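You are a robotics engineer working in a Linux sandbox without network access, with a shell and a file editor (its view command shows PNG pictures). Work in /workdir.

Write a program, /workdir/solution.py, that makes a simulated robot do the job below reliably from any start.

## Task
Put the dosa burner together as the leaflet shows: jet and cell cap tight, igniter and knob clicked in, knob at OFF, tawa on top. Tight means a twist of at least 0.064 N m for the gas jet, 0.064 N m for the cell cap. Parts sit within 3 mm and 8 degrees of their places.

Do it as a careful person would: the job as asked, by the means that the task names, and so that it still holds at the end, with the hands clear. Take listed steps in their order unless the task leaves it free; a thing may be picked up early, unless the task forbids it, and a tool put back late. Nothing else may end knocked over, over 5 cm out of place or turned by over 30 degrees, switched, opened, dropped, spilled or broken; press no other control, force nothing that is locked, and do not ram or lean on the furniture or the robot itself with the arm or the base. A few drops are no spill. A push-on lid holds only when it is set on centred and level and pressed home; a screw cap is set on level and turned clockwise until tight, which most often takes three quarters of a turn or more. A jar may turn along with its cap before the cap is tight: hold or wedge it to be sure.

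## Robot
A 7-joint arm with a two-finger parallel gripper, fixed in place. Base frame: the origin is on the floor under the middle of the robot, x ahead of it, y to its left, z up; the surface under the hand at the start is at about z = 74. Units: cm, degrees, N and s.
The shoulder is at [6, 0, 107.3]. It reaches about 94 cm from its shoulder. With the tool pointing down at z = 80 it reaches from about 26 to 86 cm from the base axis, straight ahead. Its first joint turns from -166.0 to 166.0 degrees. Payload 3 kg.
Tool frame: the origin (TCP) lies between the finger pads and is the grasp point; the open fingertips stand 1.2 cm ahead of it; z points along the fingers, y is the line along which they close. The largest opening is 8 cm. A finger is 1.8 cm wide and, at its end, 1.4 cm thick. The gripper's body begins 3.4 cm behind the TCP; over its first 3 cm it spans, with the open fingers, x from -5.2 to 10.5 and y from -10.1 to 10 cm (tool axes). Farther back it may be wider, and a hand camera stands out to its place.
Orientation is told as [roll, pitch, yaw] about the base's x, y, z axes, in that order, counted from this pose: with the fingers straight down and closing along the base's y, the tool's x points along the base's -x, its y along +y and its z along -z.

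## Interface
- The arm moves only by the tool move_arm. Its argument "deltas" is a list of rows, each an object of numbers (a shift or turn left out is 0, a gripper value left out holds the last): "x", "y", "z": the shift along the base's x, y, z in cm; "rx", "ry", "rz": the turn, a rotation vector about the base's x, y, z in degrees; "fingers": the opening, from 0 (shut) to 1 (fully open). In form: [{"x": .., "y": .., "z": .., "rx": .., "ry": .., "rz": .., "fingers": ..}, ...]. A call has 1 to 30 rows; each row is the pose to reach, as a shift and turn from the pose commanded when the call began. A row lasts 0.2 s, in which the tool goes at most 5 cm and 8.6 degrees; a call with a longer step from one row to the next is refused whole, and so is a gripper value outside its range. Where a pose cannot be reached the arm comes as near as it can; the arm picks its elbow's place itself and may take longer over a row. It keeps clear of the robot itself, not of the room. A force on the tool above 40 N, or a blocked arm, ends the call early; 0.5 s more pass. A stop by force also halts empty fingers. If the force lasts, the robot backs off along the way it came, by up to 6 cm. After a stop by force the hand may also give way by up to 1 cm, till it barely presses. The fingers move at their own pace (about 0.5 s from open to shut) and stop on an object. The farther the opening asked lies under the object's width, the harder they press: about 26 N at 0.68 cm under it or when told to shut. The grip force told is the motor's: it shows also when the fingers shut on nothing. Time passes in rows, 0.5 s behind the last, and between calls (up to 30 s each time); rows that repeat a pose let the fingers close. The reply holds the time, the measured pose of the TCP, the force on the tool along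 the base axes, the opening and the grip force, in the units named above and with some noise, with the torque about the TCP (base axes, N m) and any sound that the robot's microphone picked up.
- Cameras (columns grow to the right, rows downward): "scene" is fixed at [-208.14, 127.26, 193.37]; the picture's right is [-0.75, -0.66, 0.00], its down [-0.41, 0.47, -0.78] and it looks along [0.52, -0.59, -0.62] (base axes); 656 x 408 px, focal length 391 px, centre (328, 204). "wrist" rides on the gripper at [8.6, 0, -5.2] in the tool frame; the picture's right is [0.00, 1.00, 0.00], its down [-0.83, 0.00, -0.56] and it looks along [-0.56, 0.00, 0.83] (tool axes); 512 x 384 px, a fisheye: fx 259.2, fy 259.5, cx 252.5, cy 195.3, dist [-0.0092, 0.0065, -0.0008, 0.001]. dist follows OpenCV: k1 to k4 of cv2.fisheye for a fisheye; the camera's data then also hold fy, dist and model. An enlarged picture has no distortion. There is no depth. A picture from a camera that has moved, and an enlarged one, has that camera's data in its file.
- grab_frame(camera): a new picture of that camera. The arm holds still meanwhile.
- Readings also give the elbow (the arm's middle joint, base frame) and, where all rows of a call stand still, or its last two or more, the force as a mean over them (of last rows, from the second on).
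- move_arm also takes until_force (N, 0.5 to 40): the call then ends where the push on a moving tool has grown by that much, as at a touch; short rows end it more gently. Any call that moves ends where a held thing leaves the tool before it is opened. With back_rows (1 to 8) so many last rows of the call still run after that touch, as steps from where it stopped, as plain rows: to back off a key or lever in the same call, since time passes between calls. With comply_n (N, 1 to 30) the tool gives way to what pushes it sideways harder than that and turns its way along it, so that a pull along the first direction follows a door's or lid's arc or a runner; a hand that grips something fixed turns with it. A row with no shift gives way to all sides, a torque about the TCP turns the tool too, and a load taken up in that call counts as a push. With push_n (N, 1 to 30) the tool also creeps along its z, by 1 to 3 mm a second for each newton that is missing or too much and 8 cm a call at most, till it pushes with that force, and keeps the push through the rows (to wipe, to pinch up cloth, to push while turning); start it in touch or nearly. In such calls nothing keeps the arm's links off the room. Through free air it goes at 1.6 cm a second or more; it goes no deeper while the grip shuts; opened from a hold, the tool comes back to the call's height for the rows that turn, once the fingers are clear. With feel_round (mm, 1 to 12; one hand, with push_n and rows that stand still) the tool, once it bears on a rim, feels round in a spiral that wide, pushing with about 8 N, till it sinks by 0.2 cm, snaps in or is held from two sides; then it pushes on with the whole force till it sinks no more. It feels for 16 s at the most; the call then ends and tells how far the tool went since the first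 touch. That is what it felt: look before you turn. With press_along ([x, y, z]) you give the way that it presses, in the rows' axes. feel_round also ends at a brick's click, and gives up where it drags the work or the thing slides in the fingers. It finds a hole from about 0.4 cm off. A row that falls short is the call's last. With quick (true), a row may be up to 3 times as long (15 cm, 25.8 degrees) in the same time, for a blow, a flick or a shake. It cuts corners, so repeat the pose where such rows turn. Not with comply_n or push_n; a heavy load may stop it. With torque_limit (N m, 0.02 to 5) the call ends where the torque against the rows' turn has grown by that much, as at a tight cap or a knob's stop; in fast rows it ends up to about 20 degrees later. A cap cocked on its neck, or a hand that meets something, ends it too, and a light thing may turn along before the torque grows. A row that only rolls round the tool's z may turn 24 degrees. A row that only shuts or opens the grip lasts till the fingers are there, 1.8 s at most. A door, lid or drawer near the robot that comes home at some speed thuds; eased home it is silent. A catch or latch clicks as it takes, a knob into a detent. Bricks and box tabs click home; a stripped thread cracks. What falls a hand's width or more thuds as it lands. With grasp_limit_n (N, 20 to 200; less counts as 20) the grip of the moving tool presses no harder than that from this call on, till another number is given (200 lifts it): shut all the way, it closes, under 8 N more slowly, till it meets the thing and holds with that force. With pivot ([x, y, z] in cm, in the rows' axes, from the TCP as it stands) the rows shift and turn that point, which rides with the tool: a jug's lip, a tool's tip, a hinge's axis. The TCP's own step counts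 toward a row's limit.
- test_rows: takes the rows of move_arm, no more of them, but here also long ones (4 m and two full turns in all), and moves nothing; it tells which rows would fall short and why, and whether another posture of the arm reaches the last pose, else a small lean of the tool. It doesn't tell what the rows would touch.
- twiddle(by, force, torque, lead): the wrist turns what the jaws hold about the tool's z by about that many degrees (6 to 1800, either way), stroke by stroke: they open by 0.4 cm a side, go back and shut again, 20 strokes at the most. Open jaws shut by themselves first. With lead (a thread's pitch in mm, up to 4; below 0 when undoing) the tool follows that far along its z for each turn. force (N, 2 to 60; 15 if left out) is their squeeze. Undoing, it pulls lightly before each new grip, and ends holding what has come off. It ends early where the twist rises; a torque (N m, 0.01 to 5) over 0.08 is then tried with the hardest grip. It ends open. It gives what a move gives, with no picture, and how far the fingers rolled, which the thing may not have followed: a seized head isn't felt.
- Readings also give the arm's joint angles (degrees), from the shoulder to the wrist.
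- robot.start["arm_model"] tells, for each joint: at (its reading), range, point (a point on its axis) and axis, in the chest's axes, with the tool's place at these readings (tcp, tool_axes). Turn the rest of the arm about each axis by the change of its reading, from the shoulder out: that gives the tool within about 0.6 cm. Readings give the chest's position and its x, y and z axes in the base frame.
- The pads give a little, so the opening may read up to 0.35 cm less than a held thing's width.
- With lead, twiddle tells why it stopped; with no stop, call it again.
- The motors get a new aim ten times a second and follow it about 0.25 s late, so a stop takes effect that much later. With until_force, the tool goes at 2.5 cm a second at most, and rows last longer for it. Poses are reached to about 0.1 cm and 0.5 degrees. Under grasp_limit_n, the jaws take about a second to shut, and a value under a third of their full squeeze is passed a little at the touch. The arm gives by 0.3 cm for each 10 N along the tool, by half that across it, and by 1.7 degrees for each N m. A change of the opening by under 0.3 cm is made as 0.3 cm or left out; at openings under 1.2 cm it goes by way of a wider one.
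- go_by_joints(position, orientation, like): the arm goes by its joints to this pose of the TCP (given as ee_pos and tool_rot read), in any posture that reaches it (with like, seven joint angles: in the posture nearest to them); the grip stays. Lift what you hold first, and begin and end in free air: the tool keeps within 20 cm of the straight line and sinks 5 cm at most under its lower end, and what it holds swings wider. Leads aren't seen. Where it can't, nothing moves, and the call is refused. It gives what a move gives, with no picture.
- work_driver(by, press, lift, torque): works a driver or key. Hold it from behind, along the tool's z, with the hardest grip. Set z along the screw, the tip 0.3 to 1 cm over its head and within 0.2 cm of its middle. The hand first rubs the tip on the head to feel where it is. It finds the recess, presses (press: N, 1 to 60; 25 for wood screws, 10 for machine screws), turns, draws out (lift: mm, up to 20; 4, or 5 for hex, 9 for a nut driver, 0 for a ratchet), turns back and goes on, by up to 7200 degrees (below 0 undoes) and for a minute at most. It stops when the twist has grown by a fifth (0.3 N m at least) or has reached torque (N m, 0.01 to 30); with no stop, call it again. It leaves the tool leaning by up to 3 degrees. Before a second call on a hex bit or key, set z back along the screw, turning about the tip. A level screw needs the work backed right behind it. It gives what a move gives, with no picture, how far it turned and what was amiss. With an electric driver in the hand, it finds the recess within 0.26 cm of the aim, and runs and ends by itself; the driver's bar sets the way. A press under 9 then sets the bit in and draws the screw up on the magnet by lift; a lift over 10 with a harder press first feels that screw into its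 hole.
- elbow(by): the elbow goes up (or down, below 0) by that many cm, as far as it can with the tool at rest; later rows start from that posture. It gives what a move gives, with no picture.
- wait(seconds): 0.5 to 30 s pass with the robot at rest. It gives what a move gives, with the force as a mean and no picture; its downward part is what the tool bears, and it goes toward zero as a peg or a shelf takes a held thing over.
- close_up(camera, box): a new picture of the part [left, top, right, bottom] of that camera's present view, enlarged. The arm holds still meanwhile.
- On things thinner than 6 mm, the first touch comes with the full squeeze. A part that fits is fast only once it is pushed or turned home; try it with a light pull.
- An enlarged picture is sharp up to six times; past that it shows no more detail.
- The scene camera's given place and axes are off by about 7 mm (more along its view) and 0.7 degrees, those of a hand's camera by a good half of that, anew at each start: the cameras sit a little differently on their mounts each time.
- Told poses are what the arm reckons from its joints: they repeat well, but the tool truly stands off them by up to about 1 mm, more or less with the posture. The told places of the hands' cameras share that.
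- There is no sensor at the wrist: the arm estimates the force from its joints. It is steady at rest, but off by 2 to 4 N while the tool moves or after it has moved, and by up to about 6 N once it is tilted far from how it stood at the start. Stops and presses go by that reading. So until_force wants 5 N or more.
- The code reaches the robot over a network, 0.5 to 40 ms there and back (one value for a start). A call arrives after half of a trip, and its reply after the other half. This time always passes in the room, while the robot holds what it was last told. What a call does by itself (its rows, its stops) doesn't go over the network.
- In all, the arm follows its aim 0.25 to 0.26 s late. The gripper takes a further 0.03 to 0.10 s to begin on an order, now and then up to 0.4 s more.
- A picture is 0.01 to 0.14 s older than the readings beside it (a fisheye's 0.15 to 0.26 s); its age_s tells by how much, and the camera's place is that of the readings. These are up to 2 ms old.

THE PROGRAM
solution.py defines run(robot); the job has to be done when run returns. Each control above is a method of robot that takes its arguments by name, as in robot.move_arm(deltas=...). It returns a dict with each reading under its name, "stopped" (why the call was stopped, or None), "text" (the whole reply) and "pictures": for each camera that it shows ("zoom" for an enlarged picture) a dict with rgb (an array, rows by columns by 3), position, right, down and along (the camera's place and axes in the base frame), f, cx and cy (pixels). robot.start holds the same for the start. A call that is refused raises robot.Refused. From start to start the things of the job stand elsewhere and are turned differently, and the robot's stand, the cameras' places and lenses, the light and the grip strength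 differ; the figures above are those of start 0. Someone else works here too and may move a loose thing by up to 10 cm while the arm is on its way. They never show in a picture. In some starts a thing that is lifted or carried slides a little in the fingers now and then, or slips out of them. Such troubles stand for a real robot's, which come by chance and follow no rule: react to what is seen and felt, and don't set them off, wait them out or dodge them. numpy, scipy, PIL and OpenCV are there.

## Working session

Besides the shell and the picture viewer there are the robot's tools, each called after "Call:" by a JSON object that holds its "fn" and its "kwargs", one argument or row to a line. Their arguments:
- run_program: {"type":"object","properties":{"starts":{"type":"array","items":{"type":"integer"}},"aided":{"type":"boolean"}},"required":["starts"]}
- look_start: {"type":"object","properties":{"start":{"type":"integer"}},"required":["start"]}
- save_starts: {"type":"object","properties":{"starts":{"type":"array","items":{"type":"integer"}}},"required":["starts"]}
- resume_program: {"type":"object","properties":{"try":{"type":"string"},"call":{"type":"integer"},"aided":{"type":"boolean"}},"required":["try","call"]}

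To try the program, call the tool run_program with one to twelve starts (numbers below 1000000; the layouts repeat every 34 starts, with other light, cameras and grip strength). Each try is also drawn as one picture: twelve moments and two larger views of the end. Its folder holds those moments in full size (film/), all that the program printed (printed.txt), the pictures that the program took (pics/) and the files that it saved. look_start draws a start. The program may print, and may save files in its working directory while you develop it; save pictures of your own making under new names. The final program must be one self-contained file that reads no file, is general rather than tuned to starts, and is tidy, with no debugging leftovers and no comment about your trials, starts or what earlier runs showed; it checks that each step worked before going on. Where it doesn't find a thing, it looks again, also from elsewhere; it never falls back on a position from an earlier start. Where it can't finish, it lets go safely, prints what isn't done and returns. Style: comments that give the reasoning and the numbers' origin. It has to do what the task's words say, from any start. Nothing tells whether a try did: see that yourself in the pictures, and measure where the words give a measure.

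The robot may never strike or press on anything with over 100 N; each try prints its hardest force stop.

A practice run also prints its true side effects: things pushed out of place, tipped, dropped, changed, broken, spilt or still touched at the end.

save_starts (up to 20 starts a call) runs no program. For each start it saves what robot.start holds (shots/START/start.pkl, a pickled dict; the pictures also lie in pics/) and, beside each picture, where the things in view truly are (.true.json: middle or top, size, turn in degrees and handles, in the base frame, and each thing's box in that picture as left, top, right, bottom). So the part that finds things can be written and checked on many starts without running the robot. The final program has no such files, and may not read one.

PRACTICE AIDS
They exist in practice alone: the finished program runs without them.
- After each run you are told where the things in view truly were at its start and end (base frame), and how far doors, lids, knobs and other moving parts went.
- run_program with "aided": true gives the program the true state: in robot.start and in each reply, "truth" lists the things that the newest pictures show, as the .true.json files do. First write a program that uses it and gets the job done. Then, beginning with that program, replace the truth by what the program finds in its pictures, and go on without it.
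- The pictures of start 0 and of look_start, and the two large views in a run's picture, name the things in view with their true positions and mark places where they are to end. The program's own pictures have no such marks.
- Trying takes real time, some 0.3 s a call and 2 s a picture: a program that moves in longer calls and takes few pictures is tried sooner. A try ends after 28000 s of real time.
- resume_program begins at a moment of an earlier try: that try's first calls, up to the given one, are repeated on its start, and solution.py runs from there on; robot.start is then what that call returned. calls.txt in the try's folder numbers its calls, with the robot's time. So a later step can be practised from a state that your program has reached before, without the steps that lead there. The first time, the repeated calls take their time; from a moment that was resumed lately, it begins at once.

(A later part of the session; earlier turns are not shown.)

```bash
cd /workdir && cat dev/src/60_job.py dev/trace.py
```

```text
# ---------------------------------------------------------------- knowing where things are

class Bench:
    """What is known of the table, and the looks that keep it up to date."""

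    def __init__(self, arm):
        self.arm = arm
        self.body = None
        self.loose = {}         # name: pose where the part was last seen or let go
        self.fitted = {}        # name: pose in the body's frame
        self.holders = {}       # name of the part: pose of its holder

    # -- what stands in the way of the hand or of the camera

    def landmarks(self):
        return BODY + [Placed(solid, at) for name, at in self.fitted.items() for solid in SHAPES[name]]

    def neighbours(self, name):
        return [(SHAPES[other], pose) for other, pose in self.loose.items() if other != name] + \
               [(HOLDERS[other], pose) for other, pose in self.holders.items()]

    def things(self, name, spot):
        """All but the named part that may hide something near the spot."""
        things = self.neighbours(name) + [(self.landmarks() + CASE, self.body)]
        return [(shape, pose) for shape, pose in things if len(near(cloud(shape, pose), spot, 10))]

    def obstacles(self, name=None, spot=None):
        """Points on all but the named part. Round a spot the sheet is left out, as the fingertips
        are meant to come close to it there."""
        clouds = [cloud(shape, pose) for shape, pose in self.neighbours(name)]
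        sheet = self.body(SHEET_CLOUD)
        if spot is not None:
            sheet = sheet[np.linalg.norm(sheet - spot, axis=1) > 4]
        points = np.concatenate(clouds + [cloud(self.landmarks(), self.body), sheet])
        return points if spot is None else near(points, spot, 30)

    def over_sheet(self, points, margin=0.0):
        q = self.body.inv()(points)
        return (np.abs(q[..., 0]) < SHEET_X + margin) & (q[..., 1] > SHEET_FRONT - margin) & (q[..., 1] < SHEET_BACK + margin)

    def travel(self, goal, width=None, load=None):
        """Up, across and down, no higher than it takes. load: (name, pose in the tool) of a held part."""
        arm, start = self.arm, self.arm.aim
        points = self.obstacles(load and load[0])
        held = cloud(SHAPES[load[0]], load[1]) if load else np.zeros((1, 3))
        line = goal.p[:2] - start.p[:2]
        share = np.clip((points[:, :2] - start.p[:2]) @ line / (line @ line + 1e-9), 0, 1)
        aside = np.linalg.norm(points[:, :2] - start.p[:2] - share[:, None] * line, axis=1)
        top = points[aside < 3 + max(11, np.linalg.norm(held, axis=1).max()), 2].max(initial=BOARD_Z + 1.2)
        hang = max(max(lowest_point(tool), -(held @ tool.R[2]).min()) for tool in arm.path(start, goal, 22) + [start])
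        z = top + hang + 1.5
        ways = [pose.raised(z - pose.p[2]) for pose in (start, goal) if pose.p[2] < z]
        arm.move(*ways, goal, width=width, speed=15.0 if load else 22.0)
        arm.rest()

    def hover(self, spot, distance, width=None):
        """Brings the hand this far over a spot, which puts the spot in the middle of the picture."""
        points = self.obstacles()
        for more in (0, 4, 8, 12, 16):
            for pitch in (0, 12, 24, 36):
                tool = tool_pose(spot, azimuth(spot), pitch) @ Pose((0, 0, -distance - more))
                if reachable(tool) and clearance(tool, FULL_WIDTH, points) > 1.5:
                    return self.travel(tool, width)
        raise Trouble("the place is out of reach")

    # -- the body

    def find_body(self):
        """Looks round from high up, first ahead of the hand and then to both sides."""
        arm, first = self.arm, azimuth(self.arm.tool.p)
        for reach in (42, 56):
            for aside in (0, 35, -35, 70, -70):
                heading = float(np.clip(first + aside, -150, 150))
                place = SHOULDER * (1, 1, 0) + turn("z", heading) @ (reach, 0, 115)
                arm.move(arm.aim.raised(max(0, 100 - arm.aim.p[2])), tool_pose(place, heading), width=FULL_WIDTH)
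                arm.rest()
                for score, body in body_guesses(arm.picture(), self.landmarks())[:1]:
                    if score > 0.35 and self.confirm_body(body):
                        return
        raise Trouble("the burner's body is not to be seen")

    def body_view(self, body, twist, pitch, height):
        """A close-up of boss, socket, tube and stem from one side."""
        tool = tool_pose((0, 0, 0), body.yaw + 90 + twist, pitch)
        camera = tool @ CAMERA
        axis = camera.R @ unit((0, -0.12, 1))       # a little above the picture's middle, clear of the fingers
        tool = tool.moved(body((0, -6, 0)) + axis * height / axis[2] - camera.p)
        if not reachable(tool):
            return []
        self.arm.move(tool)
        self.arm.rest()
        return [self.arm.close_up(body([(*xy, 0) for xy in (SOCKET_XY, TUBE_XY, STEM_XY)]), 2)]

    def confirm_body(self, body):
        """Fits the body closely. The first time, views from several sides also give the camera's
        true place on its mount, since its errors turn with the hand and the body's do not."""
        arm, shape = self.arm, self.landmarks()
        views = self.body_view(body, 0, 0, 24)
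        body = fitted_body(views, body, shape, 1.0)
        if not views or support(views[0], shape, body)[0] < 0.25:
            return False
        if self.body is None:
            for twist, pitch, height in ((-70, 0, 20), (0, -25, 31), (70, 0, 20), (140, 0, 20)):
                views += self.body_view(body, twist, pitch, height)

            def sights(x):
                for view in views:
                    view.remount(x[3:])
                return [(view, shape, level(body.p + (x[0], x[1], 0), body.yaw + x[2]), ()) for view in views]

            # The mount's spreads are those that the robot's description gives.
            x = adjust(sights, (1, 1, 2, 0.5, 0.5, 0.5, 0.5, 0.5, 0.9), (1, 0.8, 0.6, 0.4, 0.3, 0.2, 0.15, 0.1, 0.07, 0.05))
            if np.median([support(*sight)[0] for sight in sights(x)]) < 0.35:
                return False
            body = sights(x)[0][2]
            arm.mount, arm.tint = x[3:], tint_of(views[0], body)
        self.body = body
        return True

    def refit_body(self, view, others):
        """Follows the body's creep under twisting and pressing, from what a close-up shows of it.
        False if the body should show there and does not."""
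        shape = self.landmarks()
        if support(view, shape, self.body, others)[1] < 25:
            return True
        x = adjust(lambda x: [(view, shape, self.body.moved((*x, 0)), others)], (0.15, 0.15), (0.3, 0.2, 0.1, 0.07, 0.05, 0.03))
        if support(view, shape, self.body.moved((*x, 0)), others)[0] < 0.2:
            return False
        self.body = self.body.moved((*x, 0))
        return True

    # -- loose parts

    def vacant(self, name, points):
        """Which points the part can be at: on the table round the body, short of the leaflet, which
        stands behind y = 26, and not in the place of another part. The stand is an open frame."""
        q = self.body.inv()(points)
        ok = (np.abs(q[..., 0]) < 60) & (np.abs(q[..., 1]) < 25)
        for other, pose in self.loose.items():
            if other != name and "stand" not in (name, other):
                ok &= np.linalg.norm((points - pose(middle_of(other)))[..., :2], axis=-1) > radius_of(other)
        return ok

    def spots(self, view, name):
        """(score, pose) of what looks like the part in a wide picture, best first."""
        found = patches(view, name, BOARD_Z, lambda grid: self.vacant(name, grid) & ~self.over_sheet(grid))
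        if self.over_sheet(view.camera.p, 12):
            found += patches(view, name, SHEET_Z, lambda grid: self.over_sheet(grid, -0.3), count=2)
        tried = [(contrast, identify(view, name, spot, 1.2, self.things(name, spot))) for contrast, spot in found]
        return sorted(((fit.merit * np.sqrt(contrast), fit.pose) for contrast, fit in tried if fit.merit > 0.2),
                      key=lambda f: -f[0])

    def overview(self, x, y):
        """A wide picture of the table round a place in the body's frame; a whole board fits in."""
        self.hover(self.body((x, y - 3, BOARD_Z - SHEET_Z)), 27, FULL_WIDTH)
        return self.arm.picture()

    def survey(self):
        """Both boards. The surest finds take their places first, so that none passes for another part."""
        views = [self.overview(x, -2) for x in (30, -30)]
        for least in (0.3, 0.1):
            found = [(score, name, pose) for name in SEATS if name not in self.loose and name not in self.fitted
                     for view in views for score, pose in self.spots(view, name) if score > least]
            for _, name, pose in sorted(found, key=lambda f: -f[0] * (0.5 if f[1] == "igniter" else 1)):
                if name not in self.loose and self.vacant(name, pose(middle_of(name))):
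                    self.loose[name] = pose

    def review(self, view, but):
        """Checks the other parts that a wide picture shows, and follows those that have been moved."""
        for name in sorted(set(self.loose) - {but}, key=radius_of, reverse=True):
            pose = self.loose[name]
            others = self.things(name, pose.p)
            middle = pose(middle_of(name))[None]
            if np.linalg.norm((middle - view.camera.p)[0, :2]) > 22 or not view.covers(view.project(middle), 12)[0] \
                    or view.behind_hand(middle)[0] or covered(view, middle, others)[0]:
                continue
            old = judged(view, name, refined([view], name, pose, (0.3, 0.3, 0.1, 0, 0, 3), 0.4, others), others).merit
            if old < FOUND:
                for score, new in self.spots(view, name)[:1]:
                    if score > 0.15 and np.linalg.norm(new.p - pose.p) < 14 and judged(view, name, new, others).merit > old + 0.1:
                        self.loose[name] = new

    def examine(self, name, guess):
        """Looks closely at a guess. Returns the part's pose and the close-up, or None."""
        arm, self.loose[name] = self.arm, guess
        self.hover(guess(middle_of(name)), max(10, 2 * radius_of(name)))
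        wide = arm.picture()
        self.review(wide, name)
        view = arm.close_up(cloud(SHAPES[name], guess), 1.8)
        others = self.things(name, guess.p)
        rough = identify(view, name, ground_under(name, guess), 1.2, others).pose
        fit = best_of(judged(view, name, refined([view], name, pose, (0.3, 0.3, 0.25, 2, 2, 3), 0.3, others), others)
                      for pose in (rough, guess))
        if np.linalg.norm((guess.p - self.seat(name).p)[:2]) < 1:
            seated = best_of(self.on_seat(name, view, yaw) for yaw in {guess.yaw, rough.yaw if name in PERIOD else guess.yaw})
            fit = seated if seated.merit > 0.8 * fit.merit else fit
        if fit.merit < FOUND:
            del self.loose[name]
            return None
        self.loose[name] = fit.pose
        if name in HOLDERS:
            self.note_holder(name, fit.pose, wide)
        return fit.pose, view

    def seat(self, name, yaw=None):
        pose = self.body @ level((*SEATS[name].xy, SEATS[name].home), SEATS[name].yaw)
        return pose if yaw is None else level(pose.p, yaw)

    def on_seat(self, name, view, yaw):
        """The fit of a part on its seat. One picture can hardly tell higher from nearer, but most
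        parts have no play sideways there, and the two that have cannot be at another height."""
        if not self.refit_body(view, [(SHAPES[name], self.seat(name, yaw))]):
            raise BodyMoved("the body is not where it was")
        others = self.things(name, self.seat(name).p)
        free = name in ("stand", "tawa")
        spread = (0.3, 0.3, 0.02, 1, 1, 3) if free else (0.02, 0.02, 0.2, 1, 1, 3)
        poses = [refined([view], name, self.seat(name, yaw).raised(h), spread, 0.4 if free else 0.2, others)
                 for h in ((0,) if free else (0, 0.3, 0.6, 0.9))]
        return best_of(judged(view, name, pose, others) for pose in poses)

    def note_holder(self, name, pose, view):
        """A long part stands in its holder or has fallen near it; the fingers must miss the holder."""
        if name in self.holders or pose.p[2] > SHEET_Z - 2:
            return
        spot = Pose((*pose(middle_of(name))[:2], BOARD_Z))
        if is_lying(pose):
            others = [(SHAPES[name], pose)]
            spot = best_shift(view, HOLDERS[name], spot, 4.5, 0.1)[1]
            if support(view, HOLDERS[name], spot, others)[0] < 0.3:
                return
        self.holders[name] = spot

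    def locate(self, name):
        """The part's pose and a close-up of it: where it was last, else wherever wide pictures
        from ever other places show it."""
        last = self.loose.get(name)
        seen = last and self.examine(name, last)
        if seen:
            return seen
        x, y, _ = self.body.inv()(last.p) if last else (0, 0, 0)
        places = [(30, -2), (-30, -2), (0, -4), (36, -13), (-36, -13), (24, 11), (-24, 11), (45, 8), (-45, 8), (0, -18), (0, 14)]
        for place in [(x, y)] + sorted(places, key=lambda p: np.hypot(p[0] - x, p[1] - y)):
            for score, guess in self.spots(self.overview(*place), name)[:2]:
                seen = score > 0.08 and self.examine(name, guess)
                if seen:
                    return seen
        raise Trouble("it is nowhere to be seen")


# ---- DEV ONLY
import pickle, os, time, traceback
np.set_printoptions(suppress=True,precision=2,linewidth=220)
_F=open('trace.txt','w'); _N=[0]; _T={}; _J=[None]
def log(*a): print(*a,file=_F,flush=True)
def brief(r): return ' | '.join(l for l in r['text'].split('\n') if not l.startswith(('chest','elbow','joints allow','joint angles','finger_force','moment')))
class Logged:
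    def __init__(s,r): s.r=r; s.start=r.start; s.Refused=r.Refused; s.f=open('log.txt','w'); s.n=0; s.t=0
    def __getattr__(s,name):
        def f(**k):
            r=getattr(s.r,name)(**k); s.n+=1; s.t=r.get('time',s.t)
            for t in r.get('truth',[]) if name in('grab_frame','close_up') else []: _T[t['name'].split()[-1]]=(s.n,t)
            d=k.get('deltas'); a={a:b for a,b in k.items() if a!='deltas'}
            last=d and {a:round(b,2) for a,b in d[-1].items() if abs(b)>.004 or a=='fingers'}
            line=(s.n,name,len(d) if d else '',last or '',a or '','=>',brief(r)[:600] if name not in('grab_frame','close_up') else '',r.get('joint angles',''))
            print(*line,file=s.f,flush=True)
            if name=='twiddle': log('     ',s.n,'twiddle',r.get('fingers rolled'),r['ee_pos'][2],r['stopped'],r.get('heard',''))
            elif 'push_n' in k or r.get('heard') or (r.get('stopped') and 'until_force' not in k) or (name=='test_rows' and 'every row' not in r['text']): log('     ',s.n,name,a,r.get('ee_pos'),r.get('contact_force'),r.get('heard',''),r.get('stopped') or '',*[l for l in r['text'].split('\n') if not l.startswith(('chest','elbow','joint','finger_force','moment','time','ee_pos','tool_rot','contact','mean f','width','heard','stopped'))])
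            return r
        return f
def rel(pose):
    q=_J[0].bench.body.inv()@pose; return f'{q.p} tilt {q.tilt:.1f} yaw {q.yaw if not is_lying(q) else foot_bearing(q):.1f}'
def tru(name):
    n,t=_T.get(name,(0,None))
    if not t or n!=_J[0].arm.robot.n: return ''
    B=_J[0].bench.body; c=np.array(t['centre'],float)
    if name=='tawa': c=c-turn('z',t['yaw'])@(6.6,0,0)
    return f"T {B.inv()(np.r_[c[:2],t['foot_top_z'][0]]).round(1)} {t['tilt']} {wrap(t['yaw']-B.yaw):.0f}"
def keep(view,tag,name,pose,others=(),extra=()):
    n=_J[0].arm.robot.n; sc=(420 if not view.fisheye else 512)/view.rgb.shape[1]
    im=cv2.resize(view.rgb[...,::-1],None,fx=sc,fy=sc,interpolation=cv2.INTER_AREA); im=(255*(im/255.)**.8).astype(np.uint8)
    for shape,P,o,c in ([(SHAPES[name],pose,others,(0,255,0))] if pose else [])+list(extra):
        for u,v in (view.project(P(seen_edges(view,shape,P,o)[0]))+.5)*sc-.5: cv2.circle(im,(int(round(u)),int(round(v))),1,c,-1)
    cv2.imwrite(f'd{n:03d}_{tag}_{name}.jpg',im)
    d=dict(view.data); d['rgb']=cv2.imencode('.jpg',d['rgb'],[1,95])[1]
    J=_J[0]; b=J.bench; pk=lambda P:(P.p,P.R)
    pickle.dump(dict(pic=d,tool=pk(view.tool),width=view.width,mount=J.arm.mount,tint=J.arm.tint,pose=pose and pk(pose),body=pk(b.body),truth=_T.get(name),
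        loose={k:pk(v) for k,v in b.loose.items()},fitted={k:pk(v) for k,v in b.fitted.items()},holders={k:pk(v) for k,v in b.holders.items()},held=J.load and pk(J.load.pose)),open(f'd{n:03d}_{tag}_{name}.pkl','wb'))
def after(owner,fname):
    def deco(g):
        f=getattr(owner,fname) if owner else globals()[fname]
        def w(*a,**k):
            r=f(*a,**k); g(r,*a,**k); return r
        setattr(owner,fname,w) if owner else globals().__setitem__(fname,w)
    return deco
def N(): return _J[0].arm.robot.n
_V=[]
@after(Arm,'close_up')
def _(r,*a,**k): _V[:]=[r]
@after(Bench,'confirm_body')
def _(r,s,b): log(N(),'body',r,s.body and (s.body.p,round(s.body.yaw,1)),s.arm.mount,s.arm.tint)
@after(Bench,'survey')
def _(r,s): log(N(),'survey',*[f'{k}{s.body.inv()(v.p).round(0)[:2]}' for k,v in s.loose.items()],'MISSING',set(SEATS)-set(s.loose)-set(s.fitted))
@after(Bench,'examine')
def _(r,s,name,guess):
    v=_V[0]; P=r[0] if r else guess; o=s.things(name,P.p)
    log(N(),'exam',name,'' if r else 'NO',rel(P),f'm {judged(v,name,P,o).merit:.2f}',tru(name),'holder '+str(s.body.inv()(s.holders[name].p)) if name in s.holders and P.p[2]<80 else '')
    keep(v,'exam',name,P,o,[(HOLDERS[k],h,(),(0,255,255)) for k,h in s.holders.items()])
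_review=Bench.review
def _rv(s,view,but):
    old=dict(s.loose); _review(s,view,but)
    for k,v in s.loose.items():
        if v is not old[k]: log(N(),'  MOVED',k,rel(old[k]),'->',rel(v),tru(k)); keep(view,'moved',k,v)
Bench.review=_rv
_refit=Bench.refit_body
def _rf(s,view,others):
    B=s.body; r=_refit(s,view,others); m=support(view,s.landmarks(),s.body,others); log('      body',r,B.inv()(s.body.p)[:2],f'{m[0]:.2f} n {m[1]}'); return r
Bench.refit_body=_rf
@after(Job,'best_grasp')
def _(g,s,name,pose,*a):
    l,y=lean_and_yaw(g.tool); log(f'      grasp twist {y-azimuth(g.tool.p):.0f} lean {np.linalg.norm(l):.0f} open {g.opening:.1f} cost {g.cost:.1f} room {room_for(g.tool,g.opening,s.bench.obstacles(name,pose.p)):.2f}')
@after(None,'refined')
def _(pose,views,name,p0,spread,reach,o=()):
    if len(views)==2: log(N(),'look2',name,rel(pose),f'm {judged(views[1],name,pose,o).merit:.2f}'); keep(views[1],'look2',name,pose,o)
@after(Bench,'overview')
def _(v,s,x,y):
    keep(v,'over','all',None); pickle.dump({k:t for k,(n,t) in _T.items()},open(f'd{N():03d}_truth.pkl','wb'))
@after(Job,'pick')
def _(r,s,name,*a): log(N(),'held',name,s.arm.width)
@after(None,'in_hand')
def _(r,view,name,held):
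    P=r or held; log(N(),'inhand',name,'' if r else 'NO',P(held.inv().p),to_rotvec(P.R@held.R.T),f'm {judged(view,name,view.tool@P).merit:.2f}')
    b=_J[0].bench; keep(view,'in',name,view.tool@P,(),[(b.landmarks(),b.body,[(SHAPES[name],view.tool@P)],(255,255,0))])
@after(Arm,'lower')
def _(r,s,*a):
    L=_J[0].load
    if L or r: log(N(),'  lower',r,rel(s.tool@L.pose) if L else f'tips {s.tool((0,0,TIP))[2]-SHEET_Z:.2f}',s.reply['contact_force'])
@after(Job,'insert')
def _(r,s): l,y=lean_and_yaw(s.arm.tool); log(N(),'inserted',r,rel(s.arm.tool@s.load.pose),f'twist {y-azimuth(s.arm.tool.p):.0f}')
@after(Job,'fit')
def _(r,s,name): log(N(),'=====',name,r,f't={s.arm.robot.t:.0f}')
_print=print
def print(*a,**k):
    _print(*a,**k)
    if 'file' not in k: log(N(),'!!!!',*a)
_init=Job.__init__
def _in(s,r): _J[0]=s; _init(s,r)
Job.__init__=_in
_run=run
def run(robot):
    t=time.time()
    try: _run(Logged(robot))
    except Exception: log(traceback.format_exc()); raise
    log('real',time.time()-t,'cpu',time.process_time())
```

```bash
cd /workdir && cat dev/src/70_work.py
```

```text
# ---------------------------------------------------------------- putting it together

TOUCH = 6.0     # N; the force reading is off by up to 4 N on the move
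TIGHT = 0.1     # N m; half as much again as the 0.064 asked, and still within the jaws' friction
PRESSES = (15, 23, 30)      # N; push fits take 5 to 25, so no harder than it takes
TURNING_SPOT = (0, -12.3, 0)    # on the sheet's front edge, where the camera can hang lower than the sheet


class Load(NamedTuple):
    name: str
    pose: Pose          # in the tool frame
    width: float
    origin: Pose        # where it was taken from


class Job:
    def __init__(self, robot):
        self.arm = Arm(robot)
        self.bench = Bench(self.arm)
        self.load = None
        self.fast = set()       # screwed parts that are tight and clicked ones that have clicked
        self.missed = []        # tool poses at which a grasp failed

    # -- choosing

    def seat_poses(self, name, height):
        """Every pose in which the part is right, with its foot at this height."""
        seat = SEATS[name]
        yaws = seat.yaw + np.arange(0, 360, PERIOD[name][0] if name in PERIOD else 8)
        return [self.bench.body @ level((*seat.xy, height), yaw) for yaw in yaws]

    def best_goal(self, name, poses, held, opening):
        """Of the poses for a part held like this, the best for the hand: (rating, pose)."""
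        points = self.bench.obstacles(name, poses[0].p)
        tools = [(pose @ held.inv(), pose) for pose in poses]
        rated = [(rating(tool, room_for(tool, opening, points)), pose) for tool, pose in tools if reachable(tool)]
        return max(rated, key=lambda r: r[0], default=(-np.inf, None))

    def best_grasp(self, name, pose, choices, goals):
        """The grasp with the most room, both here and at one of the goals."""
        points = self.bench.obstacles(name, pose.p)
        rated = []
        for grasp in choices:
            if reachable(grasp.tool):
                failed = sum(np.linalg.norm(tool.p - grasp.tool.p) < 1 and
                             np.linalg.norm(to_rotvec(tool.R @ grasp.tool.R.T)) < 20 for tool in self.missed)
                rated.append((rating(grasp.tool, room_for(grasp.tool, grasp.opening, points)) - grasp.cost - failed, grasp))
        best = -np.inf, None
        for here, grasp in sorted(rated, key=lambda r: -r[0])[:60]:
            if here + 1.75 <= best[0]:      # no goal is rated higher
                break
            there = self.best_goal(name, goals, grasp.tool.inv() @ pose, grasp.width + 0.9)[0] if goals else 0
            if here + there > best[0]:
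                best = here + there, grasp
            if len(goals) > 4 and best[1]:      # a round part's goal is the same from any side
                break
        if not best[1]:
            raise Trouble("the hand cannot reach it")
        return best[1]

    # -- taking and letting go

    def pick(self, name, pose, view, ways, goals):
        """Takes a part in one of the ways(name, pose) from which it can be brought to a goal."""
        arm, bench = self.arm, self.bench
        pose = resting(name, pose)
        grasp = self.best_grasp(name, pose, ways(name, pose), goals)
        # A second look from just above shows that it is still there, and with the first, how high.
        tips = grasp.tool.p[2] - TIP
        above = 2.0 + (0 if name == "tawa" else cloud(SHAPES[name], pose)[:, 2].max() - tips)
        bench.travel(grasp.tool.raised(above), grasp.opening)
        second, others = arm.close_up(cloud(SHAPES[name], pose), 1.2), bench.things(name, pose.p)
        pose = refined([view, second], name, pose, (0.3, 0.3, 0.5, 2, 2, 3), 0.5, others)
        if judged(second, name, pose, others).merit < STILL_THERE:
            raise Trouble("it is no longer where it was")
        pose = bench.loose[name] = resting(name, pose)
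        grasp = min((g for g in ways(name, pose) if g.opening == grasp.opening),
                    key=lambda g: np.linalg.norm(g.tool.p - grasp.tool.p) + np.linalg.norm(to_rotvec(g.tool.R @ grasp.tool.R.T)) / 4)
        arm.move(grasp.tool.raised(above - 1), speed=5)
        if arm.lower(above - 1, TOUCH, 2.5):
            if arm.tool.p[2] > grasp.tool.p[2] + 0.3:
                self.missed.append(grasp.tool)
                raise Trouble("a finger met something on its way down")
            arm.move(arm.aim.raised(0.15), speed=2)
        arm.settle()
        # Shutting centres the part between the fingers; along the pads it stays as it is.
        held = (grasp.tool.inv() @ pose).moved(arm.tool.inv()(grasp.tool.p) * (1, 0, 1))
        arm.grip(0)
        arm.wait()
        if abs(arm.width - grasp.width) > 0.3:
            self.missed.append(grasp.tool)
            arm.grip(grasp.opening)
            raise Trouble(f"the fingers shut to {arm.width:.1f} cm, not {grasp.width:.1f}")
        self.load = Load(name, held, grasp.width, pose)
        arm.move(arm.aim.raised(2), speed=5)

    def release(self):
        """Opens just enough to be free, and rises till the fingers are above the part."""
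        arm, load = self.arm, self.load
        pose = self.bench.loose[load.name] = arm.tool @ load.pose
        self.load = None
        arm.grip(load.width + 0.9)
        arm.rest()
        arm.move(arm.aim.raised(max(2, 2.5 + cloud(SHAPES[load.name], pose)[:, 2].max() - arm.aim.p[2])), speed=6)

    def set_down(self, pose):
        """Lays what is held on a surface and lets go."""
        if pose is None:
            raise Trouble("the hand cannot set it down there")
        self.bench.travel((pose @ self.load.pose.inv()).raised(2), load=self.load)
        self.arm.lower(2.5, TOUCH, 1.5)
        self.release()

    def spot_poses(self, name, pose):
        """The part on the turning spot, the same side up as in the pose. Lying, its foot points away
        from the robot: the wrist manages the 45 degree lean when twisted 10 to 30 degrees to the left."""
        spot = self.bench.body(TURNING_SPOT)
        return [laid(name, pose, spot, azimuth(spot) + twist) for twist in ((12, 20) if is_lying(pose) else range(0, 360, 15))]

    def to_turning_spot(self, pose):
        load = self.load
        self.set_down(self.best_goal(load.name, self.spot_poses(load.name, pose), load.pose, load.width + 0.9)[1])

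    def can_be_turned(self, name, pose):
        grasp = turning_grasps(name, resting(name, pose))[0]
        return pose.p[2] > SHEET_Z and room_for(grasp.tool, grasp.opening, self.bench.obstacles(name, pose.p)) > 0.1 \
            and self.arm.can_follow([grasp.tool.raised(5), grasp.tool])

    def quarter_turn(self, name, pose, view):
        """Turns a stubby part from its head onto its side, or from its side onto its foot."""
        self.pick(name, pose, view, turning_grasps, [])
        tool = self.arm.tool
        turned = tool_pose(tool.p, lean_and_yaw(tool)[1], -45) @ self.load.pose
        self.set_down(turned.moved(self.bench.body(TURNING_SPOT) - ground_under(name, turned)))

    # -- seating

    def sight_in(self):
        """One close-up of the held part over its seat. Both are measured in the same picture,
        so what is left of the camera's error drops out."""
        arm, bench, load = self.arm, self.bench, self.load
        name, pose = load.name, arm.tool @ load.pose
        seat = SEATS[name]
        view = arm.close_up(np.r_[cloud(SHAPES[name], pose), bench.body([(*seat.xy, max(0, seat.home))])], 1.2)
        held = in_hand(view, name, load.pose)
        if held is None:
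            raise Trouble("it does not show in the fingers as it should")
        self.load = load._replace(pose=held)
        if not bench.refit_body(view, [(SHAPES[name], arm.tool @ held)]):
            raise BodyMoved("the body is not where it was")

    def insert(self):
        """Brings the held part down into its seat. False if it has to be taken afresh first."""
        arm, bench, name = self.arm, self.bench, self.load.name
        seat = SEATS[name]
        goal = self.best_goal(name, self.seat_poses(name, seat.let_go), self.load.pose, self.load.width + 0.9)[1]
        goal = bench.body.inv() @ goal
        # A hand that leans reaches lower, so it lets the cell go sooner.
        depth = max(seat.let_go, 0.9 + lowest_point(goal @ self.load.pose.inv()) + goal.p[2] - (goal @ self.load.pose.inv()).p[2]) \
            if name == "cell" else seat.let_go

        def tool_at(height):
            return bench.body @ goal.raised(height - goal.p[2]) @ self.load.pose.inv()

        def foot():
            return (arm.tool @ self.load.pose).p[2] - SHEET_Z

        bench.travel(tool_at(seat.entry + 1.2), load=self.load)
        if name != "tawa":      # its handle blinds the camera
            self.sight_in()
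        # A part is screwed on about the tool's own axis, and between strokes the jaws must find it again.
        held = self.load.pose
        if name in PITCH_MM and (held.tilt < 176.5 or abs(held.p[0]) > 0.15 or held.p[2] > TIP + HOLDS[name][0] + 0.35):
            return False
        arm.move(tool_at(seat.entry + 0.5), speed=3)
        arm.settle()
        touched = arm.lower(seat.entry + 0.5 - depth + (0 if name in LONG else 0.5), TOUCH)
        if touched and foot() > depth + 0.15 and name not in ("stand", "tawa"):
            arm.follow([arm.aim] * 5, push_n=9, feel_round=2, press_along=[0, 0, -1])
            arm.wait()
        if foot() > max(depth + 0.4, seat.entry - 0.3):
            raise Trouble("it does not go in")
        return True

    def reach_round(self, name, pose):
        """Brings the open fingers round a part that stands on its thread."""
        tips, width = HOLDS[name]
        tool = tool_pose(self.bench.seat(name).p * (1, 1, 0) + UP * (pose.p[2] + tips + TIP), self.bench.body.yaw + 90)
        self.bench.travel(tool.raised(3), width + 1.2)
        if self.arm.lower(3, TOUCH, 2):
            raise Trouble("a finger met something on its way down")

    def tighten(self, name):
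        """With the fingers round a screwed part: clockwise till the twist rises."""
        arm = self.arm
        self.load, self.bench.loose[name] = None, self.bench.seat(name)
        if name in self.fast:       # tight yet not down: it is cocked and has to start again
            self.fast.remove(name)
            arm.call("twiddle", by=-360, force=30, lead=-PITCH_MM[name])
        for _ in range(7):      # it takes about three turns; whole turns keep the wrist off its stop
            why = arm.call("twiddle", by=360, force=15, torque=TIGHT, lead=PITCH_MM[name])["stopped"]
            if why:
                break
        arm.move(arm.aim.raised(6), speed=6, width=HOLDS[name][1] + 1.4)
        arm.call("elbow", by=30)        # the strokes let the elbow sag
        if "twist" not in (why or ""):
            raise Trouble("it does not get tight")
        self.fast.add(name)

    def press(self, name, pose):
        """Presses a part home with the fingertips. The igniter's electrode passes between them."""
        arm, (height, opening) = self.arm, CLICKED[name]
        tool = tool_pose(pose(UP * height) + UP * TIP, self.bench.body.yaw + 90)
        self.bench.travel(tool.raised(2), opening)
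        arm.move(tool.raised(0.9), speed=4)
        arm.settle()
        if not arm.lower(1.5, TOUCH):
            raise Trouble("the fingers found nothing to press")
        for force in PRESSES:
            arm.follow([arm.aim] * 6, push_n=force)
            if arm.clicks > self.clicks:
                break
        arm.move(arm.aim.raised(4), speed=5)
        arm.rest()
        if arm.clicks == self.clicks:
            raise Trouble("it does not click")
        self.fast.add(name)

    def faults(self, name, pose):
        """How far a part is off its seat: sideways and too high (cm), tilted and turned (degrees)."""
        seat, at = SEATS[name], self.bench.body.inv() @ pose
        turned = abs(wrap(at.yaw - seat.yaw, PERIOD[name][0])) if name in PERIOD else 0
        return np.array([np.linalg.norm(at(middle_of(name))[:2] - seat.xy), at.p[2] - seat.home, at.tilt, turned])

    def advance(self, name):
        """Looks at the part and takes it one step further. True once it is seen to be right."""
        arm, bench = self.arm, self.bench
        pose, view = bench.locate(name)
        off = self.faults(name, pose)
        # The task allows 0.3 cm and 8 degrees; the rest is left for the error of seeing.
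        if np.all(off < (0.2, 0.22, 5, 5)) and (name in self.fast or name not in (*PITCH_MM, *CLICKED)):
            at = bench.body.inv() @ bench.loose.pop(name)
            bench.fitted[name] = level((*SEATS[name].xy, SEATS[name].home), at.yaw)
            return True
        if name in CLICKED and np.all(off < (0.35, 0.5, 10, 8)):
            self.press(name, pose)
        elif name in PITCH_MM and np.all(off < (0.25, 0.75, 6, 1)):
            self.reach_round(name, pose)
            self.tighten(name)
        elif pose.tilt > 45 and not self.can_be_turned(name, pose):
            self.pick(name, pose, view, grasps, self.spot_poses(name, pose))
            self.to_turning_spot(pose)
        elif pose.tilt > 45 and name in STUBBY:
            self.quarter_turn(name, pose, view)
        else:
            self.mount(name, pose, view)
        return False

    def mount(self, name, pose, view):
        arm, bench = self.arm, self.bench
        self.pick(name, pose, view, turning_grasps if is_lying(pose) else grasps,
                  self.seat_poses(name, max(SEATS[name].let_go, 0)))
        self.fast.discard(name)
        self.clicks = arm.clicks
        if not self.insert():
            self.to_turning_spot(Pose())
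        elif name in PITCH_MM:
            self.tighten(name)
        else:
            self.release()
            bench.loose[name] = bench.seat(name, bench.loose[name].yaw)

    def recover(self):
        """Frees the hand after a step has failed: what it still holds goes back where it came from."""
        arm, load = self.arm, self.load
        arm.rest()
        if load and arm.width > load.width - 0.35 and "left the tool" not in self.last:
            arm.move(arm.aim.raised(2), speed=4)
            self.set_down(load.origin)
        elif load:
            self.load = None
            arm.grip(load.width + 1.4)
            arm.wait(2)
        arm.move(arm.aim.raised(4), speed=6)
        arm.call("elbow", by=30)

    def fit(self, name):
        troubles = 0
        for _ in range(20):
            try:
                if troubles and self.last:
                    self.recover()
                    if self.moved:
                        self.bench.find_body()
                self.last, self.moved = "", False
                if self.advance(name):
                    return True
            except Trouble as trouble:
                print(f"{name}: {trouble}")
                self.last, self.moved = str(trouble), isinstance(trouble, BodyMoved)
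                troubles += 1
                if troubles > 3:
                    break
        self.recover()
        return False


def run(robot):
    job = Job(robot)
    job.bench.find_body()
    job.bench.survey()
    for name in SEATS:
        if not job.fit(name):
            print("not done:", name)
            break
    job.arm.move(job.arm.aim.raised(max(0, 108 - job.arm.aim.p[2])))
```

```bash
cd /workdir && cat dev/src/30_vision.py dev/src/35_search.py
```

```text
# ---------------------------------------------------------------- fitting shapes to pictures

class View:
    """A wrist picture with its camera. mount is the correction of the told camera place:
    a turn (degrees) and a shift (cm), both in the camera's own axes."""

    def __init__(self, picture, mount, tool, width, tint=(0, 0)):
        self.data, self.rgb, self.tool, self.width, self.tint = picture, picture["rgb"], tool, width, tint
        self.gradients = {}
        u, _, vt = np.linalg.svd(np.column_stack([picture[k] for k in ("right", "down", "along")]))
        self.told = Pose(picture["position"], u @ vt)
        self.fisheye = picture.get("model") == "fisheye"
        self.focal = np.array([picture["f"], picture.get("fy", picture["f"])])
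        self.centre = np.array([picture["cx"], picture["cy"]])
        self.remount(mount)
        # On a log scale an edge is as strong in shade as in light; the offset tames dark grain.
        self.log = cv2.GaussianBlur(np.log(self.rgb.astype(np.float32) + 25), (0, 0), 0.7 if self.fisheye else 1.2)

    def remount(self, mount):
        self.camera = self.told @ Pose(mount[3:], from_rotvec(mount[:3]))

    def project(self, points):
        q = (np.asarray(points) - self.camera.p) @ self.camera.R
        if not self.fisheye:
            return self.centre + self.focal * q[..., :2] / np.maximum(q[..., 2:], 0.1)
        return self.centre + self.focal * fisheye_map(q, self.data["dist"])

    def pixels_per_cm(self, point):
        return self.focal[0] / np.linalg.norm(point - self.camera.p)

    def covers(self, uv, margin=2):
        rows, cols = self.rgb.shape[:2]
        ok = np.all((uv > margin) & (uv < np.array([cols, rows]) - 1 - margin), axis=-1)
        return ok & (np.linalg.norm(uv - self.centre, axis=-1) < FISHEYE_RIM) if self.fisheye else ok

    def behind_hand(self, points):
        """Which points the fingers or the palm hide."""
        back = self.tool.inv()
        eye = back(self.camera.p)
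        ray = back(points) - eye
        hidden = np.zeros(points.shape[:-1], bool)
        for low, high in hand_boxes(self.width):
            a, b = (low - eye) / (ray + 1e-9), (high - eye) / (ray + 1e-9)
            enter, leave = np.minimum(a, b).max(-1), np.maximum(a, b).min(-1)
            hidden |= (enter < leave) & (enter < 1) & (leave > 0)
        return hidden

    def sample(self, image, uv):
        uv = uv.astype(np.float32)
        flat = uv.reshape(-1, uv.shape[-2], 2)
        out = cv2.remap(image, flat[..., 0], flat[..., 1], cv2.INTER_LINEAR, borderMode=cv2.BORDER_REPLICATE)
        return out.reshape(uv.shape[:-1] + image.shape[2:])

    def colours(self, uv):
        r, g, b = np.moveaxis(self.sample(self.log, uv), -1, 0)
        return np.stack([r - g - self.tint[0], b - g - self.tint[1], (r + g + b) / 3 - MID_GREY], axis=-1)

    def slopes(self, blur):
        """Both gradients after a blur (px), scaled so that a step reads about its height."""
        blur = max(1, round(blur))
        if blur not in self.gradients:
            soft = cv2.GaussianBlur(self.log, (0, 0), blur) * (2.5 * blur / 8)
            self.gradients[blur] = cv2.Sobel(soft, -1, 1, 0), cv2.Sobel(soft, -1, 0, 1)
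        return self.gradients[blur]


FISHEYE_RIM = 270       # px from the centre; the lens darkens beyond
MID_GREY = 4.9          # the log level at which the exposure keeps a picture's median


def fisheye_map(q, k):
    r = np.linalg.norm(q[..., :2], axis=-1, keepdims=True) + 1e-9
    t = np.arctan2(r, q[..., 2:])
    return q[..., :2] / r * t * (1 + k[0] * t ** 2 + k[1] * t ** 4 + k[2] * t ** 6 + k[3] * t ** 8)


def hand_boxes(width):
    """Fingertips, their slanted shanks and the palm as boxes in the tool frame."""
    w, boxes = width / 2, [((-2.2, -10.3, -10.0), (2.2, 10.3, -3.3))]
    for inner, outer, back, front, half in ((0, 1.5, -0.9, 1.2, 1.0), (0.7, 2.1, -1.7, -0.6, 1.1), (1.3, 2.9, -3.4, -1.5, 1.2)):
        boxes.append(((-half, w + inner, back), (half, w + outer, front)))
        boxes.append(((-half, -w - outer, back), (half, -w - inner, front)))
    return [(np.array(low), np.array(high)) for low, high in boxes]


SIGHT_STEPS = np.concatenate([np.arange(0.06, 2, 0.08), np.arange(2, 16, 0.25)])


def covered(view, points, things):
    """Which points one of the things, (shape, pose) each, hides from the camera."""
    sight = points[:, None] + unit(view.camera.p - points)[:, None] * SIGHT_STEPS[:, None]
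    hidden = np.zeros(len(points), bool)
    for shape, pose in things:
        hidden |= inside(shape, pose.inv()(sight)).any(1)
    return hidden


def seen_edges(view, shape, pose, others=(), spacing=0.0):
    """Points and tangents (in the shape's frame) of the edges that this view can show."""
    eye = pose.inv()(view.camera.p)
    gap = max(spacing, (2.5 if view.fisheye else 7) / view.pixels_per_cm(pose.p))
    points, tangents = map(np.concatenate, zip(*[e for solid in shape for e in solid.edges(eye, gap)]))
    keep = view.covers(view.project(pose(points))) & ~view.behind_hand(pose(points))
    keep &= np.abs(np.sum(unit(eye - points) * tangents, axis=1)) < 0.93     # not seen end on
    points, tangents = points[keep], tangents[keep]
    hidden = covered(view, pose(points), [(shape, pose), *others])
    return points[~hidden], tangents[~hidden]


def normals_in(view, pose, points, tangents):
    uv = view.project(pose(points))
    along = unit(view.project(pose(points + 0.01 * tangents)) - uv)
    return uv, np.c_[-along[:, 1], along[:, 0]]


EDGE_STEP = 0.06        # a step in log brightness that counts as half an edge


def edge_profiles(view, uv, normal, reach):
    """Edge strength (0 to 1) at every half pixel up to reach to either side of each point."""
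    offsets = np.arange(-2 * int(reach) - 4, 2 * int(reach) + 5) / 2
    along = np.c_[normal[:, 1], -normal[:, 0]] * (1 if view.fisheye else 2)
    line = uv[:, None] + normal[:, None] * offsets[:, None]
    colours = sum(view.sample(view.log, line + k * along[:, None]) for k in (-1, 0, 1)) / 3
    step = np.linalg.norm(colours[:, 4:] - colours[:, :-4], axis=-1)
    return offsets[2:-2], step


def nearest_edges(view, uv, normal, reach):
    """Offset along the normal of the best edge near each point, and that edge's strength."""
    offsets, step = edge_profiles(view, uv, normal, reach)
    left, mid, right = step[:, :-2], step[:, 1:-1], step[:, 2:]
    strength = mid / (mid + EDGE_STEP) * ((mid >= left) & (mid > right))
    best = np.argmax(strength * np.exp(-0.5 * (offsets[1:-1] / reach) ** 2), axis=1)
    pick = np.arange(len(uv)), best
    fine = 0.25 * (left[pick] - right[pick]) / np.minimum(left[pick] - 2 * mid[pick] + right[pick], -1e-9)
    return offsets[1:-1][best] + np.clip(fine, -0.5, 0.5), strength[pick]


def nudged(pose, step, pivot):
    """The pose shifted by step[:3] and turned by step[3:] about its own point pivot."""
    R = from_rotvec(step[3:]) @ pose.R
    return Pose(pose(pivot) + step[:3] - R @ pivot, R)


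def adjust(sights, spread, reaches):
    """Least-squares fit of len(spread) unknowns (prior: 0 +- spread) to the pictures' edges.
    sights(x) lists (view, shape, pose, others). reaches: how far (cm) each round looks."""
    spread = np.asarray(spread, float)
    x = np.zeros(len(spread))
    for reach in reaches:
        matches = []
        for view, shape, pose, others in sights(x * spread):
            points, tangents = seen_edges(view, shape, pose, others)
            if len(points) < 3:
                matches.append(None)
                continue
            uv, normal = normals_in(view, pose, points, tangents)
            px = max(1.5, reach * view.pixels_per_cm(pose(points.mean(0))))
            offset, strength = nearest_edges(view, uv, normal, px)
            matches.append((points, uv + normal * offset[:, None], normal, strength ** 2, px / 2))
        if not any(matches):
            break

        def misfit(y):
            return np.concatenate([np.sum((view.project(pose(m[0])) - m[1]) * m[2], axis=1) / m[4]
                                   for (view, _, pose, _), m in zip(sights(y * spread), matches) if m])

        strength = np.concatenate([m[3] for m in matches if m])
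        r = misfit(x)
        J = np.column_stack([(misfit(x + 1e-3 * e) - r) / 1e-3 for e in np.eye(len(x))])
        dx = np.zeros(len(x))
        for _ in range(4):      # reweighting lets stray matches lose their pull
            w = strength / (1 + (r + J @ dx) ** 2) ** 2
            dx = -np.linalg.solve(J.T @ (J * w[:, None]) + np.eye(len(x)), J.T @ (r * w) + x)
        x = x + dx
    return x * spread


def support(view, shape, pose, others=()):
    """Mean strength of the picture's edges right on the shape's edges, and their number."""
    points, tangents = seen_edges(view, shape, pose, others)
    if len(points) < 8:
        return 0.0, len(points)
    uv, normal = normals_in(view, pose, points, tangents)
    slack = max(1.0, 0.04 * view.pixels_per_cm(pose(points.mean(0))))
    offset, strength = nearest_edges(view, uv, normal, 2 * slack)
    return float(np.mean(strength * np.exp(-0.5 * (offset / slack) ** 2))), len(points)


# ---------------------------------------------------------------- finding things

# True poses reach a merit of 0.3 to 0.8. Other things reach 0.25 at best, a bare surface 0.1.
FOUND, STILL_THERE = 0.27, 0.14


def likeness(colours, colour):
    """1 for the colour itself, falling off gently, so that a highlight or a shadow still counts."""
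    off = (colours - colour[:3]) / np.array([colour[3], colour[3], colour[4]])
    return 1 / (1 + 0.5 * np.sum(off ** 2, axis=-1)) ** 2


def plan_view(view, z, cell):
    """A grid in the level plane at height z and the colours seen there; nan where it is out of sight."""
    eye, look = view.camera.p, view.camera.R[:, 2]
    height = eye[2] - z
    middle = eye + 0.5 * height * look
    steps = np.arange(-1.4 * height, 1.4 * height, cell)
    x, y = np.meshgrid(middle[0] + steps, middle[1] + steps)
    grid = np.dstack([x, y, 0 * x + z])
    uv = view.project(grid)
    seen = view.covers(uv) & ~view.behind_hand(grid)
    return grid, np.where(seen[..., None], view.colours(uv), np.nan)


def mean_over(image, figure):
    """The mean of a likeness over a figure laid round each cell. What is out of sight counts for little."""
    image = np.nan_to_num(image, nan=0.15).astype(np.float32)
    return cv2.filter2D(image, -1, (figure / figure.sum()).astype(np.float32), borderType=cv2.BORDER_REPLICATE)


def peaks(score, apart, count):
    """Grid indices of the highest scores, each apart cells from all higher ones."""
    score, found = score.copy(), []
    rows, cols = np.indices(score.shape)
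    while len(found) < count and score.max() > 0.02:
        found.append(np.unravel_index(np.argmax(score), score.shape))
        score[np.hypot(rows - found[-1][0], cols - found[-1][1]) < apart] = 0
    return found


def patches(view, name, floor, allowed, count=4):
    """Contrast and spot, on the plane at height floor, of the patches that look like the part."""
    inner, outer, height = PATCH[name]
    cell = max(0.15, min(outer / 8, 0.25))
    grid, colours = plan_view(view, floor + height, cell)
    gap = 1.2 if name in LONG else 0.4      # a long part sticks out of its patch
    k = np.arange(-int((outer + gap + 1) / cell), int((outer + gap + 1) / cell) + 1) * cell
    r = np.hypot(*np.meshgrid(k, k))
    off = np.maximum(r - outer, inner - r)
    halo = (off > gap) & (off < gap + 1)
    image = likeness(colours, PAINT[name][0][0])
    ground = np.max([likeness(colours, c) for c in ((STEEL, ENAMEL) if floor > BOARD_Z else (WOOD, CLOTH))], axis=0)
    score = (mean_over(image, off <= 0) - mean_over(image, halo)) * mean_over(ground, halo) * allowed(grid)
    return [(score[i], grid[i] - UP * height) for i in peaks(score, max(2.5, outer) / cell, count)]


def best_shift(view, shape, pose, radius, cell, others=()):
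    """Slides a shape about in the level plane. Returns its best edge score and that pose."""
    points, tangents = seen_edges(view, shape, pose, others, spacing=3 * cell)
    if len(points) < 6:
        return 0.0, pose
    normal = normals_in(view, pose, points, tangents)[1]
    k = np.arange(-round(radius / cell), round(radius / cell) + 1) * cell
    shifts = np.array([(x, y, 0) for x in k for y in k])
    uv = view.project(pose(points) + shifts[:, None])
    dx, dy = view.slopes(0.6 * cell * view.pixels_per_cm(pose.p))
    step = np.linalg.norm(view.sample(dx, uv) * normal[:, :1] + view.sample(dy, uv) * normal[:, 1:], axis=-1)
    score = np.sum(step / (step + 2 * EDGE_STEP), axis=1) / (len(points) + 3)     # a few points prove little
    return float(score.max()), pose.moved(shifts[np.argmax(score)])


def colour_fit(view, name, pose, others=()):
    """How like the part's colours the picture is where this pose puts them."""
    fits = []
    for colour, points in PAINT[name]:
        points = pose(points)
        uv = view.project(points)
        seen = view.covers(uv) & ~view.behind_hand(points) & ~covered(view, points, others)
        fits.append(likeness(view.colours(uv[seen]), colour).mean() if seen.any() else 0.3)
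    return float(np.sqrt(np.prod(fits) ** (1 / len(fits))))


class Fit(NamedTuple):
    merit: float        # 0 to 1: how well edges and colours agree with the part at this pose
    weight: float       # for choosing between poses: one that explains more edges weighs more
    pose: Pose


def judged(view, name, pose, others=()):
    """The few edges that tell how a part is turned count as much as all its rims."""
    shape = SHAPES[name]
    edges, count = support(view, shape[:1], pose, [(shape[1:], pose), *others] if shape[1:] else others)
    weight = (edges - 0.15) * count
    if shape[1:]:
        marks, seen = support(view, shape[1:], pose, [(shape[:1], pose), *others])
        edges = np.sqrt(edges * (marks if seen >= 8 else 0.5 * edges))
        weight = edges
    colour = colour_fit(view, name, pose, others)
    return Fit(float(edges * colour), float(weight * colour), pose)


def best_of(fits):
    return max(fits, key=lambda fit: fit.weight)


def middle_of(name):
    """The point of a part's axis halfway up its turned solid."""
    return UP * SHAPES[name][0].outline[:, 1].max() / 2


def radius_of(name):
    return SHAPES[name][0].outline[:, 0].max()


def refined(views, name, pose, spread, reach, others=()):
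    """The part's pose fitted to the pictures. spread: what is expected along x, y, z (cm) and
    about them (degrees); reach: how far from the first pose its edges are looked for."""
    pivot = middle_of(name)
    step = adjust(lambda x: [(view, SHAPES[name], nudged(pose, x, pivot), others) for view in views],
                  np.maximum(spread, 1e-4), reach * np.array([1, 0.7, 0.5, 0.3, 0.2, 0.15]))
    return nudged(pose, step, pivot)


def lying(name, spot, yaw):
    """On its side with its middle over the spot and its foot pointing along yaw."""
    return level(spot + UP * radius_of(name), yaw) @ Pose(R=turn("y", -90)) @ Pose(-middle_of(name))


def rests(name, spot):
    """The ways in which a part can rest with its middle over a spot."""
    ways = [[Pose(spot)]]
    if name in LONG + STUBBY:
        ways.append([lying(name, spot, yaw) for yaw in range(0, 360, 15)])
    if name == "cap":
        ways.append([Pose(spot + 2 * middle_of(name), turn("y", 180))])
    return ways


def identify(view, name, spot, radius, others=()):
    """The best fit of a part that rests near a spot."""
    shape, found = SHAPES[name], []
    cell = max(0.08, 1.4 / view.pixels_per_cm(spot))
    for poses in rests(name, spot):
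        tried = [best_shift(view, shape[:1], pose, radius, cell, others) for pose in poses]
        if name in PERIOD:
            centred = max(tried, key=lambda t: t[0])[1]
            tried = [best_shift(view, shape[1:], centred @ level((0, 0, 0), yaw), cell, cell, [(shape[:1], centred)])
                     for yaw in np.arange(0, *PERIOD[name])]
        ranked = [pose for score, pose in sorted(tried, key=lambda t: -t[0] * colour_fit(view, name, t[1]))]
        unlike = [pose for pose in ranked if np.linalg.norm(to_rotvec(pose.R @ ranked[0].R.T)) > 100]
        for pose in ranked[:1] + unlike[:1]:        # a part's two ends may look much alike
            pose = refined([view], name, pose, (0.3, 0.3, 0.1, 0, 0, 5 * (len(tried) > 1)), 2.5 * cell, others)
            found.append(judged(view, name, pose, others))
    # A part stands upright unless something has happened to it.
    return max(found, key=lambda fit: fit.weight * (1.15 if fit.pose.tilt < 45 else 1))


def in_hand(view, name, held):
    """The pose of a held part in the tool frame, or None. The pads fix it across the fingers,
    but it may have slid down between them or swung about the line that joins them."""
    def fitted(guess, spread, reach):
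        step = adjust(lambda x: [(view, SHAPES[name], view.tool @ nudged(guess, x, guess.inv().p), ())],
                      spread, reach * np.array([1, 0.6, 0.4, 0.25, 0.15, 0.15]))
        return judged(view, name, view.tool @ nudged(guess, step, guess.inv().p))

    firm = fitted(held, (0.05, 0.03, 0.2, 0.3, 1.5, 1.0), 0.2)
    down = view.tool.R.T @ -UP
    slid = best_of(fitted(Pose(down * slide, turn("y", swing)) @ held, (0.1, 0.03, 0.2, 0.3, 4, 2), 0.3)
                   for slide, swing in [(s, 0) for s in (0.3, 0.6, 0.9, 1.3)] + [(0.2, s) for s in (-20, -10, 10, 20)])
    best = slid if slid.merit > 1.2 * firm.merit and slid.weight > 1.1 * firm.weight else firm
    return view.tool.inv() @ best.pose if best.merit > STILL_THERE else None


def body_guesses(view, landmarks):
    """Poses at which the picture shows a steel sheet of the body's size, either way round."""
    cell = 0.5
    grid, colours = plan_view(view, SHEET_Z, cell)
    image = likeness(colours, STEEL)
    k = np.arange(-44, 45) * cell
    x, y = np.meshgrid(k, k)
    yaws, half = np.arange(0, 180, 4), (SHEET_BACK - SHEET_FRONT) / 2
    scores = []
    for c, s in zip(np.cos(np.radians(yaws)), np.sin(np.radians(yaws))):
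        off = np.maximum(np.abs(c * x + s * y) - SHEET_X, np.abs(c * y - s * x) - half)
        scores.append(mean_over(image, (off < 0) & (off > -6)) - mean_over(image, (off > 0) & (off < 3)))
    found = []
    for i in peaks(np.max(scores, axis=0), 12 / cell, 3):
        for flip in (0, 180):
            for twist in (-4, 0, 4):
                pose = level(grid[i], yaws[np.argmax([s[i] for s in scores])] + flip + twist)
                found.append(best_shift(view, landmarks + SHEET, pose @ Pose((0, half - SHEET_BACK, 0)), 2.5, 0.25))
    found = [fitted_body([view], pose, landmarks + SHEET, 0.6) for _, pose in sorted(found, key=lambda f: -f[0])[:4]]
    return sorted(((support(view, landmarks, pose)[0] * plainness(view, pose), pose) for pose in found), key=lambda f: -f[0])


def plainness(view, body):
    """The share of the sheet that is smooth, which a printed leaflet or a tiled floor is not."""
    points = body([(x, y, 0) for x in (-9, -7, -5, 5, 7, 9) for y in range(-7, 9)])
    uv = view.project(points)
    uv = uv[view.covers(uv) & ~view.behind_hand(points)]
    if len(uv) < 20:
        return 0.0
    dx, dy = (view.sample(slope, uv) for slope in view.slopes(1))
    return float(np.mean(np.sqrt(np.sum(dx ** 2 + dy ** 2, axis=-1)) < EDGE_STEP))


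def tint_of(view, body):
    """The colour cast of light and camera, read off the bare steel."""
    points = body([(x, y, 0) for x in (-9, -6, 6, 9) for y in range(-8, 9, 2)])
    uv = view.project(points)
    return view.tint + np.median(view.colours(uv[view.covers(uv) & ~view.behind_hand(points)]), axis=0)[:2]


def fitted_body(views, body, shape, reach, others=()):
    """The body stands level on the table, so only its place and turn are fitted."""
    x = adjust(lambda x: [(view, shape, level(body.p + (x[0], x[1], 0), body.yaw + x[2]), others) for view in views],
               (reach, reach, 3 * reach), reach * np.array([1, 0.7, 0.5, 0.3, 0.2, 0.15]))
    return level(body.p + (x[0], x[1], 0), body.yaw + x[2])
```

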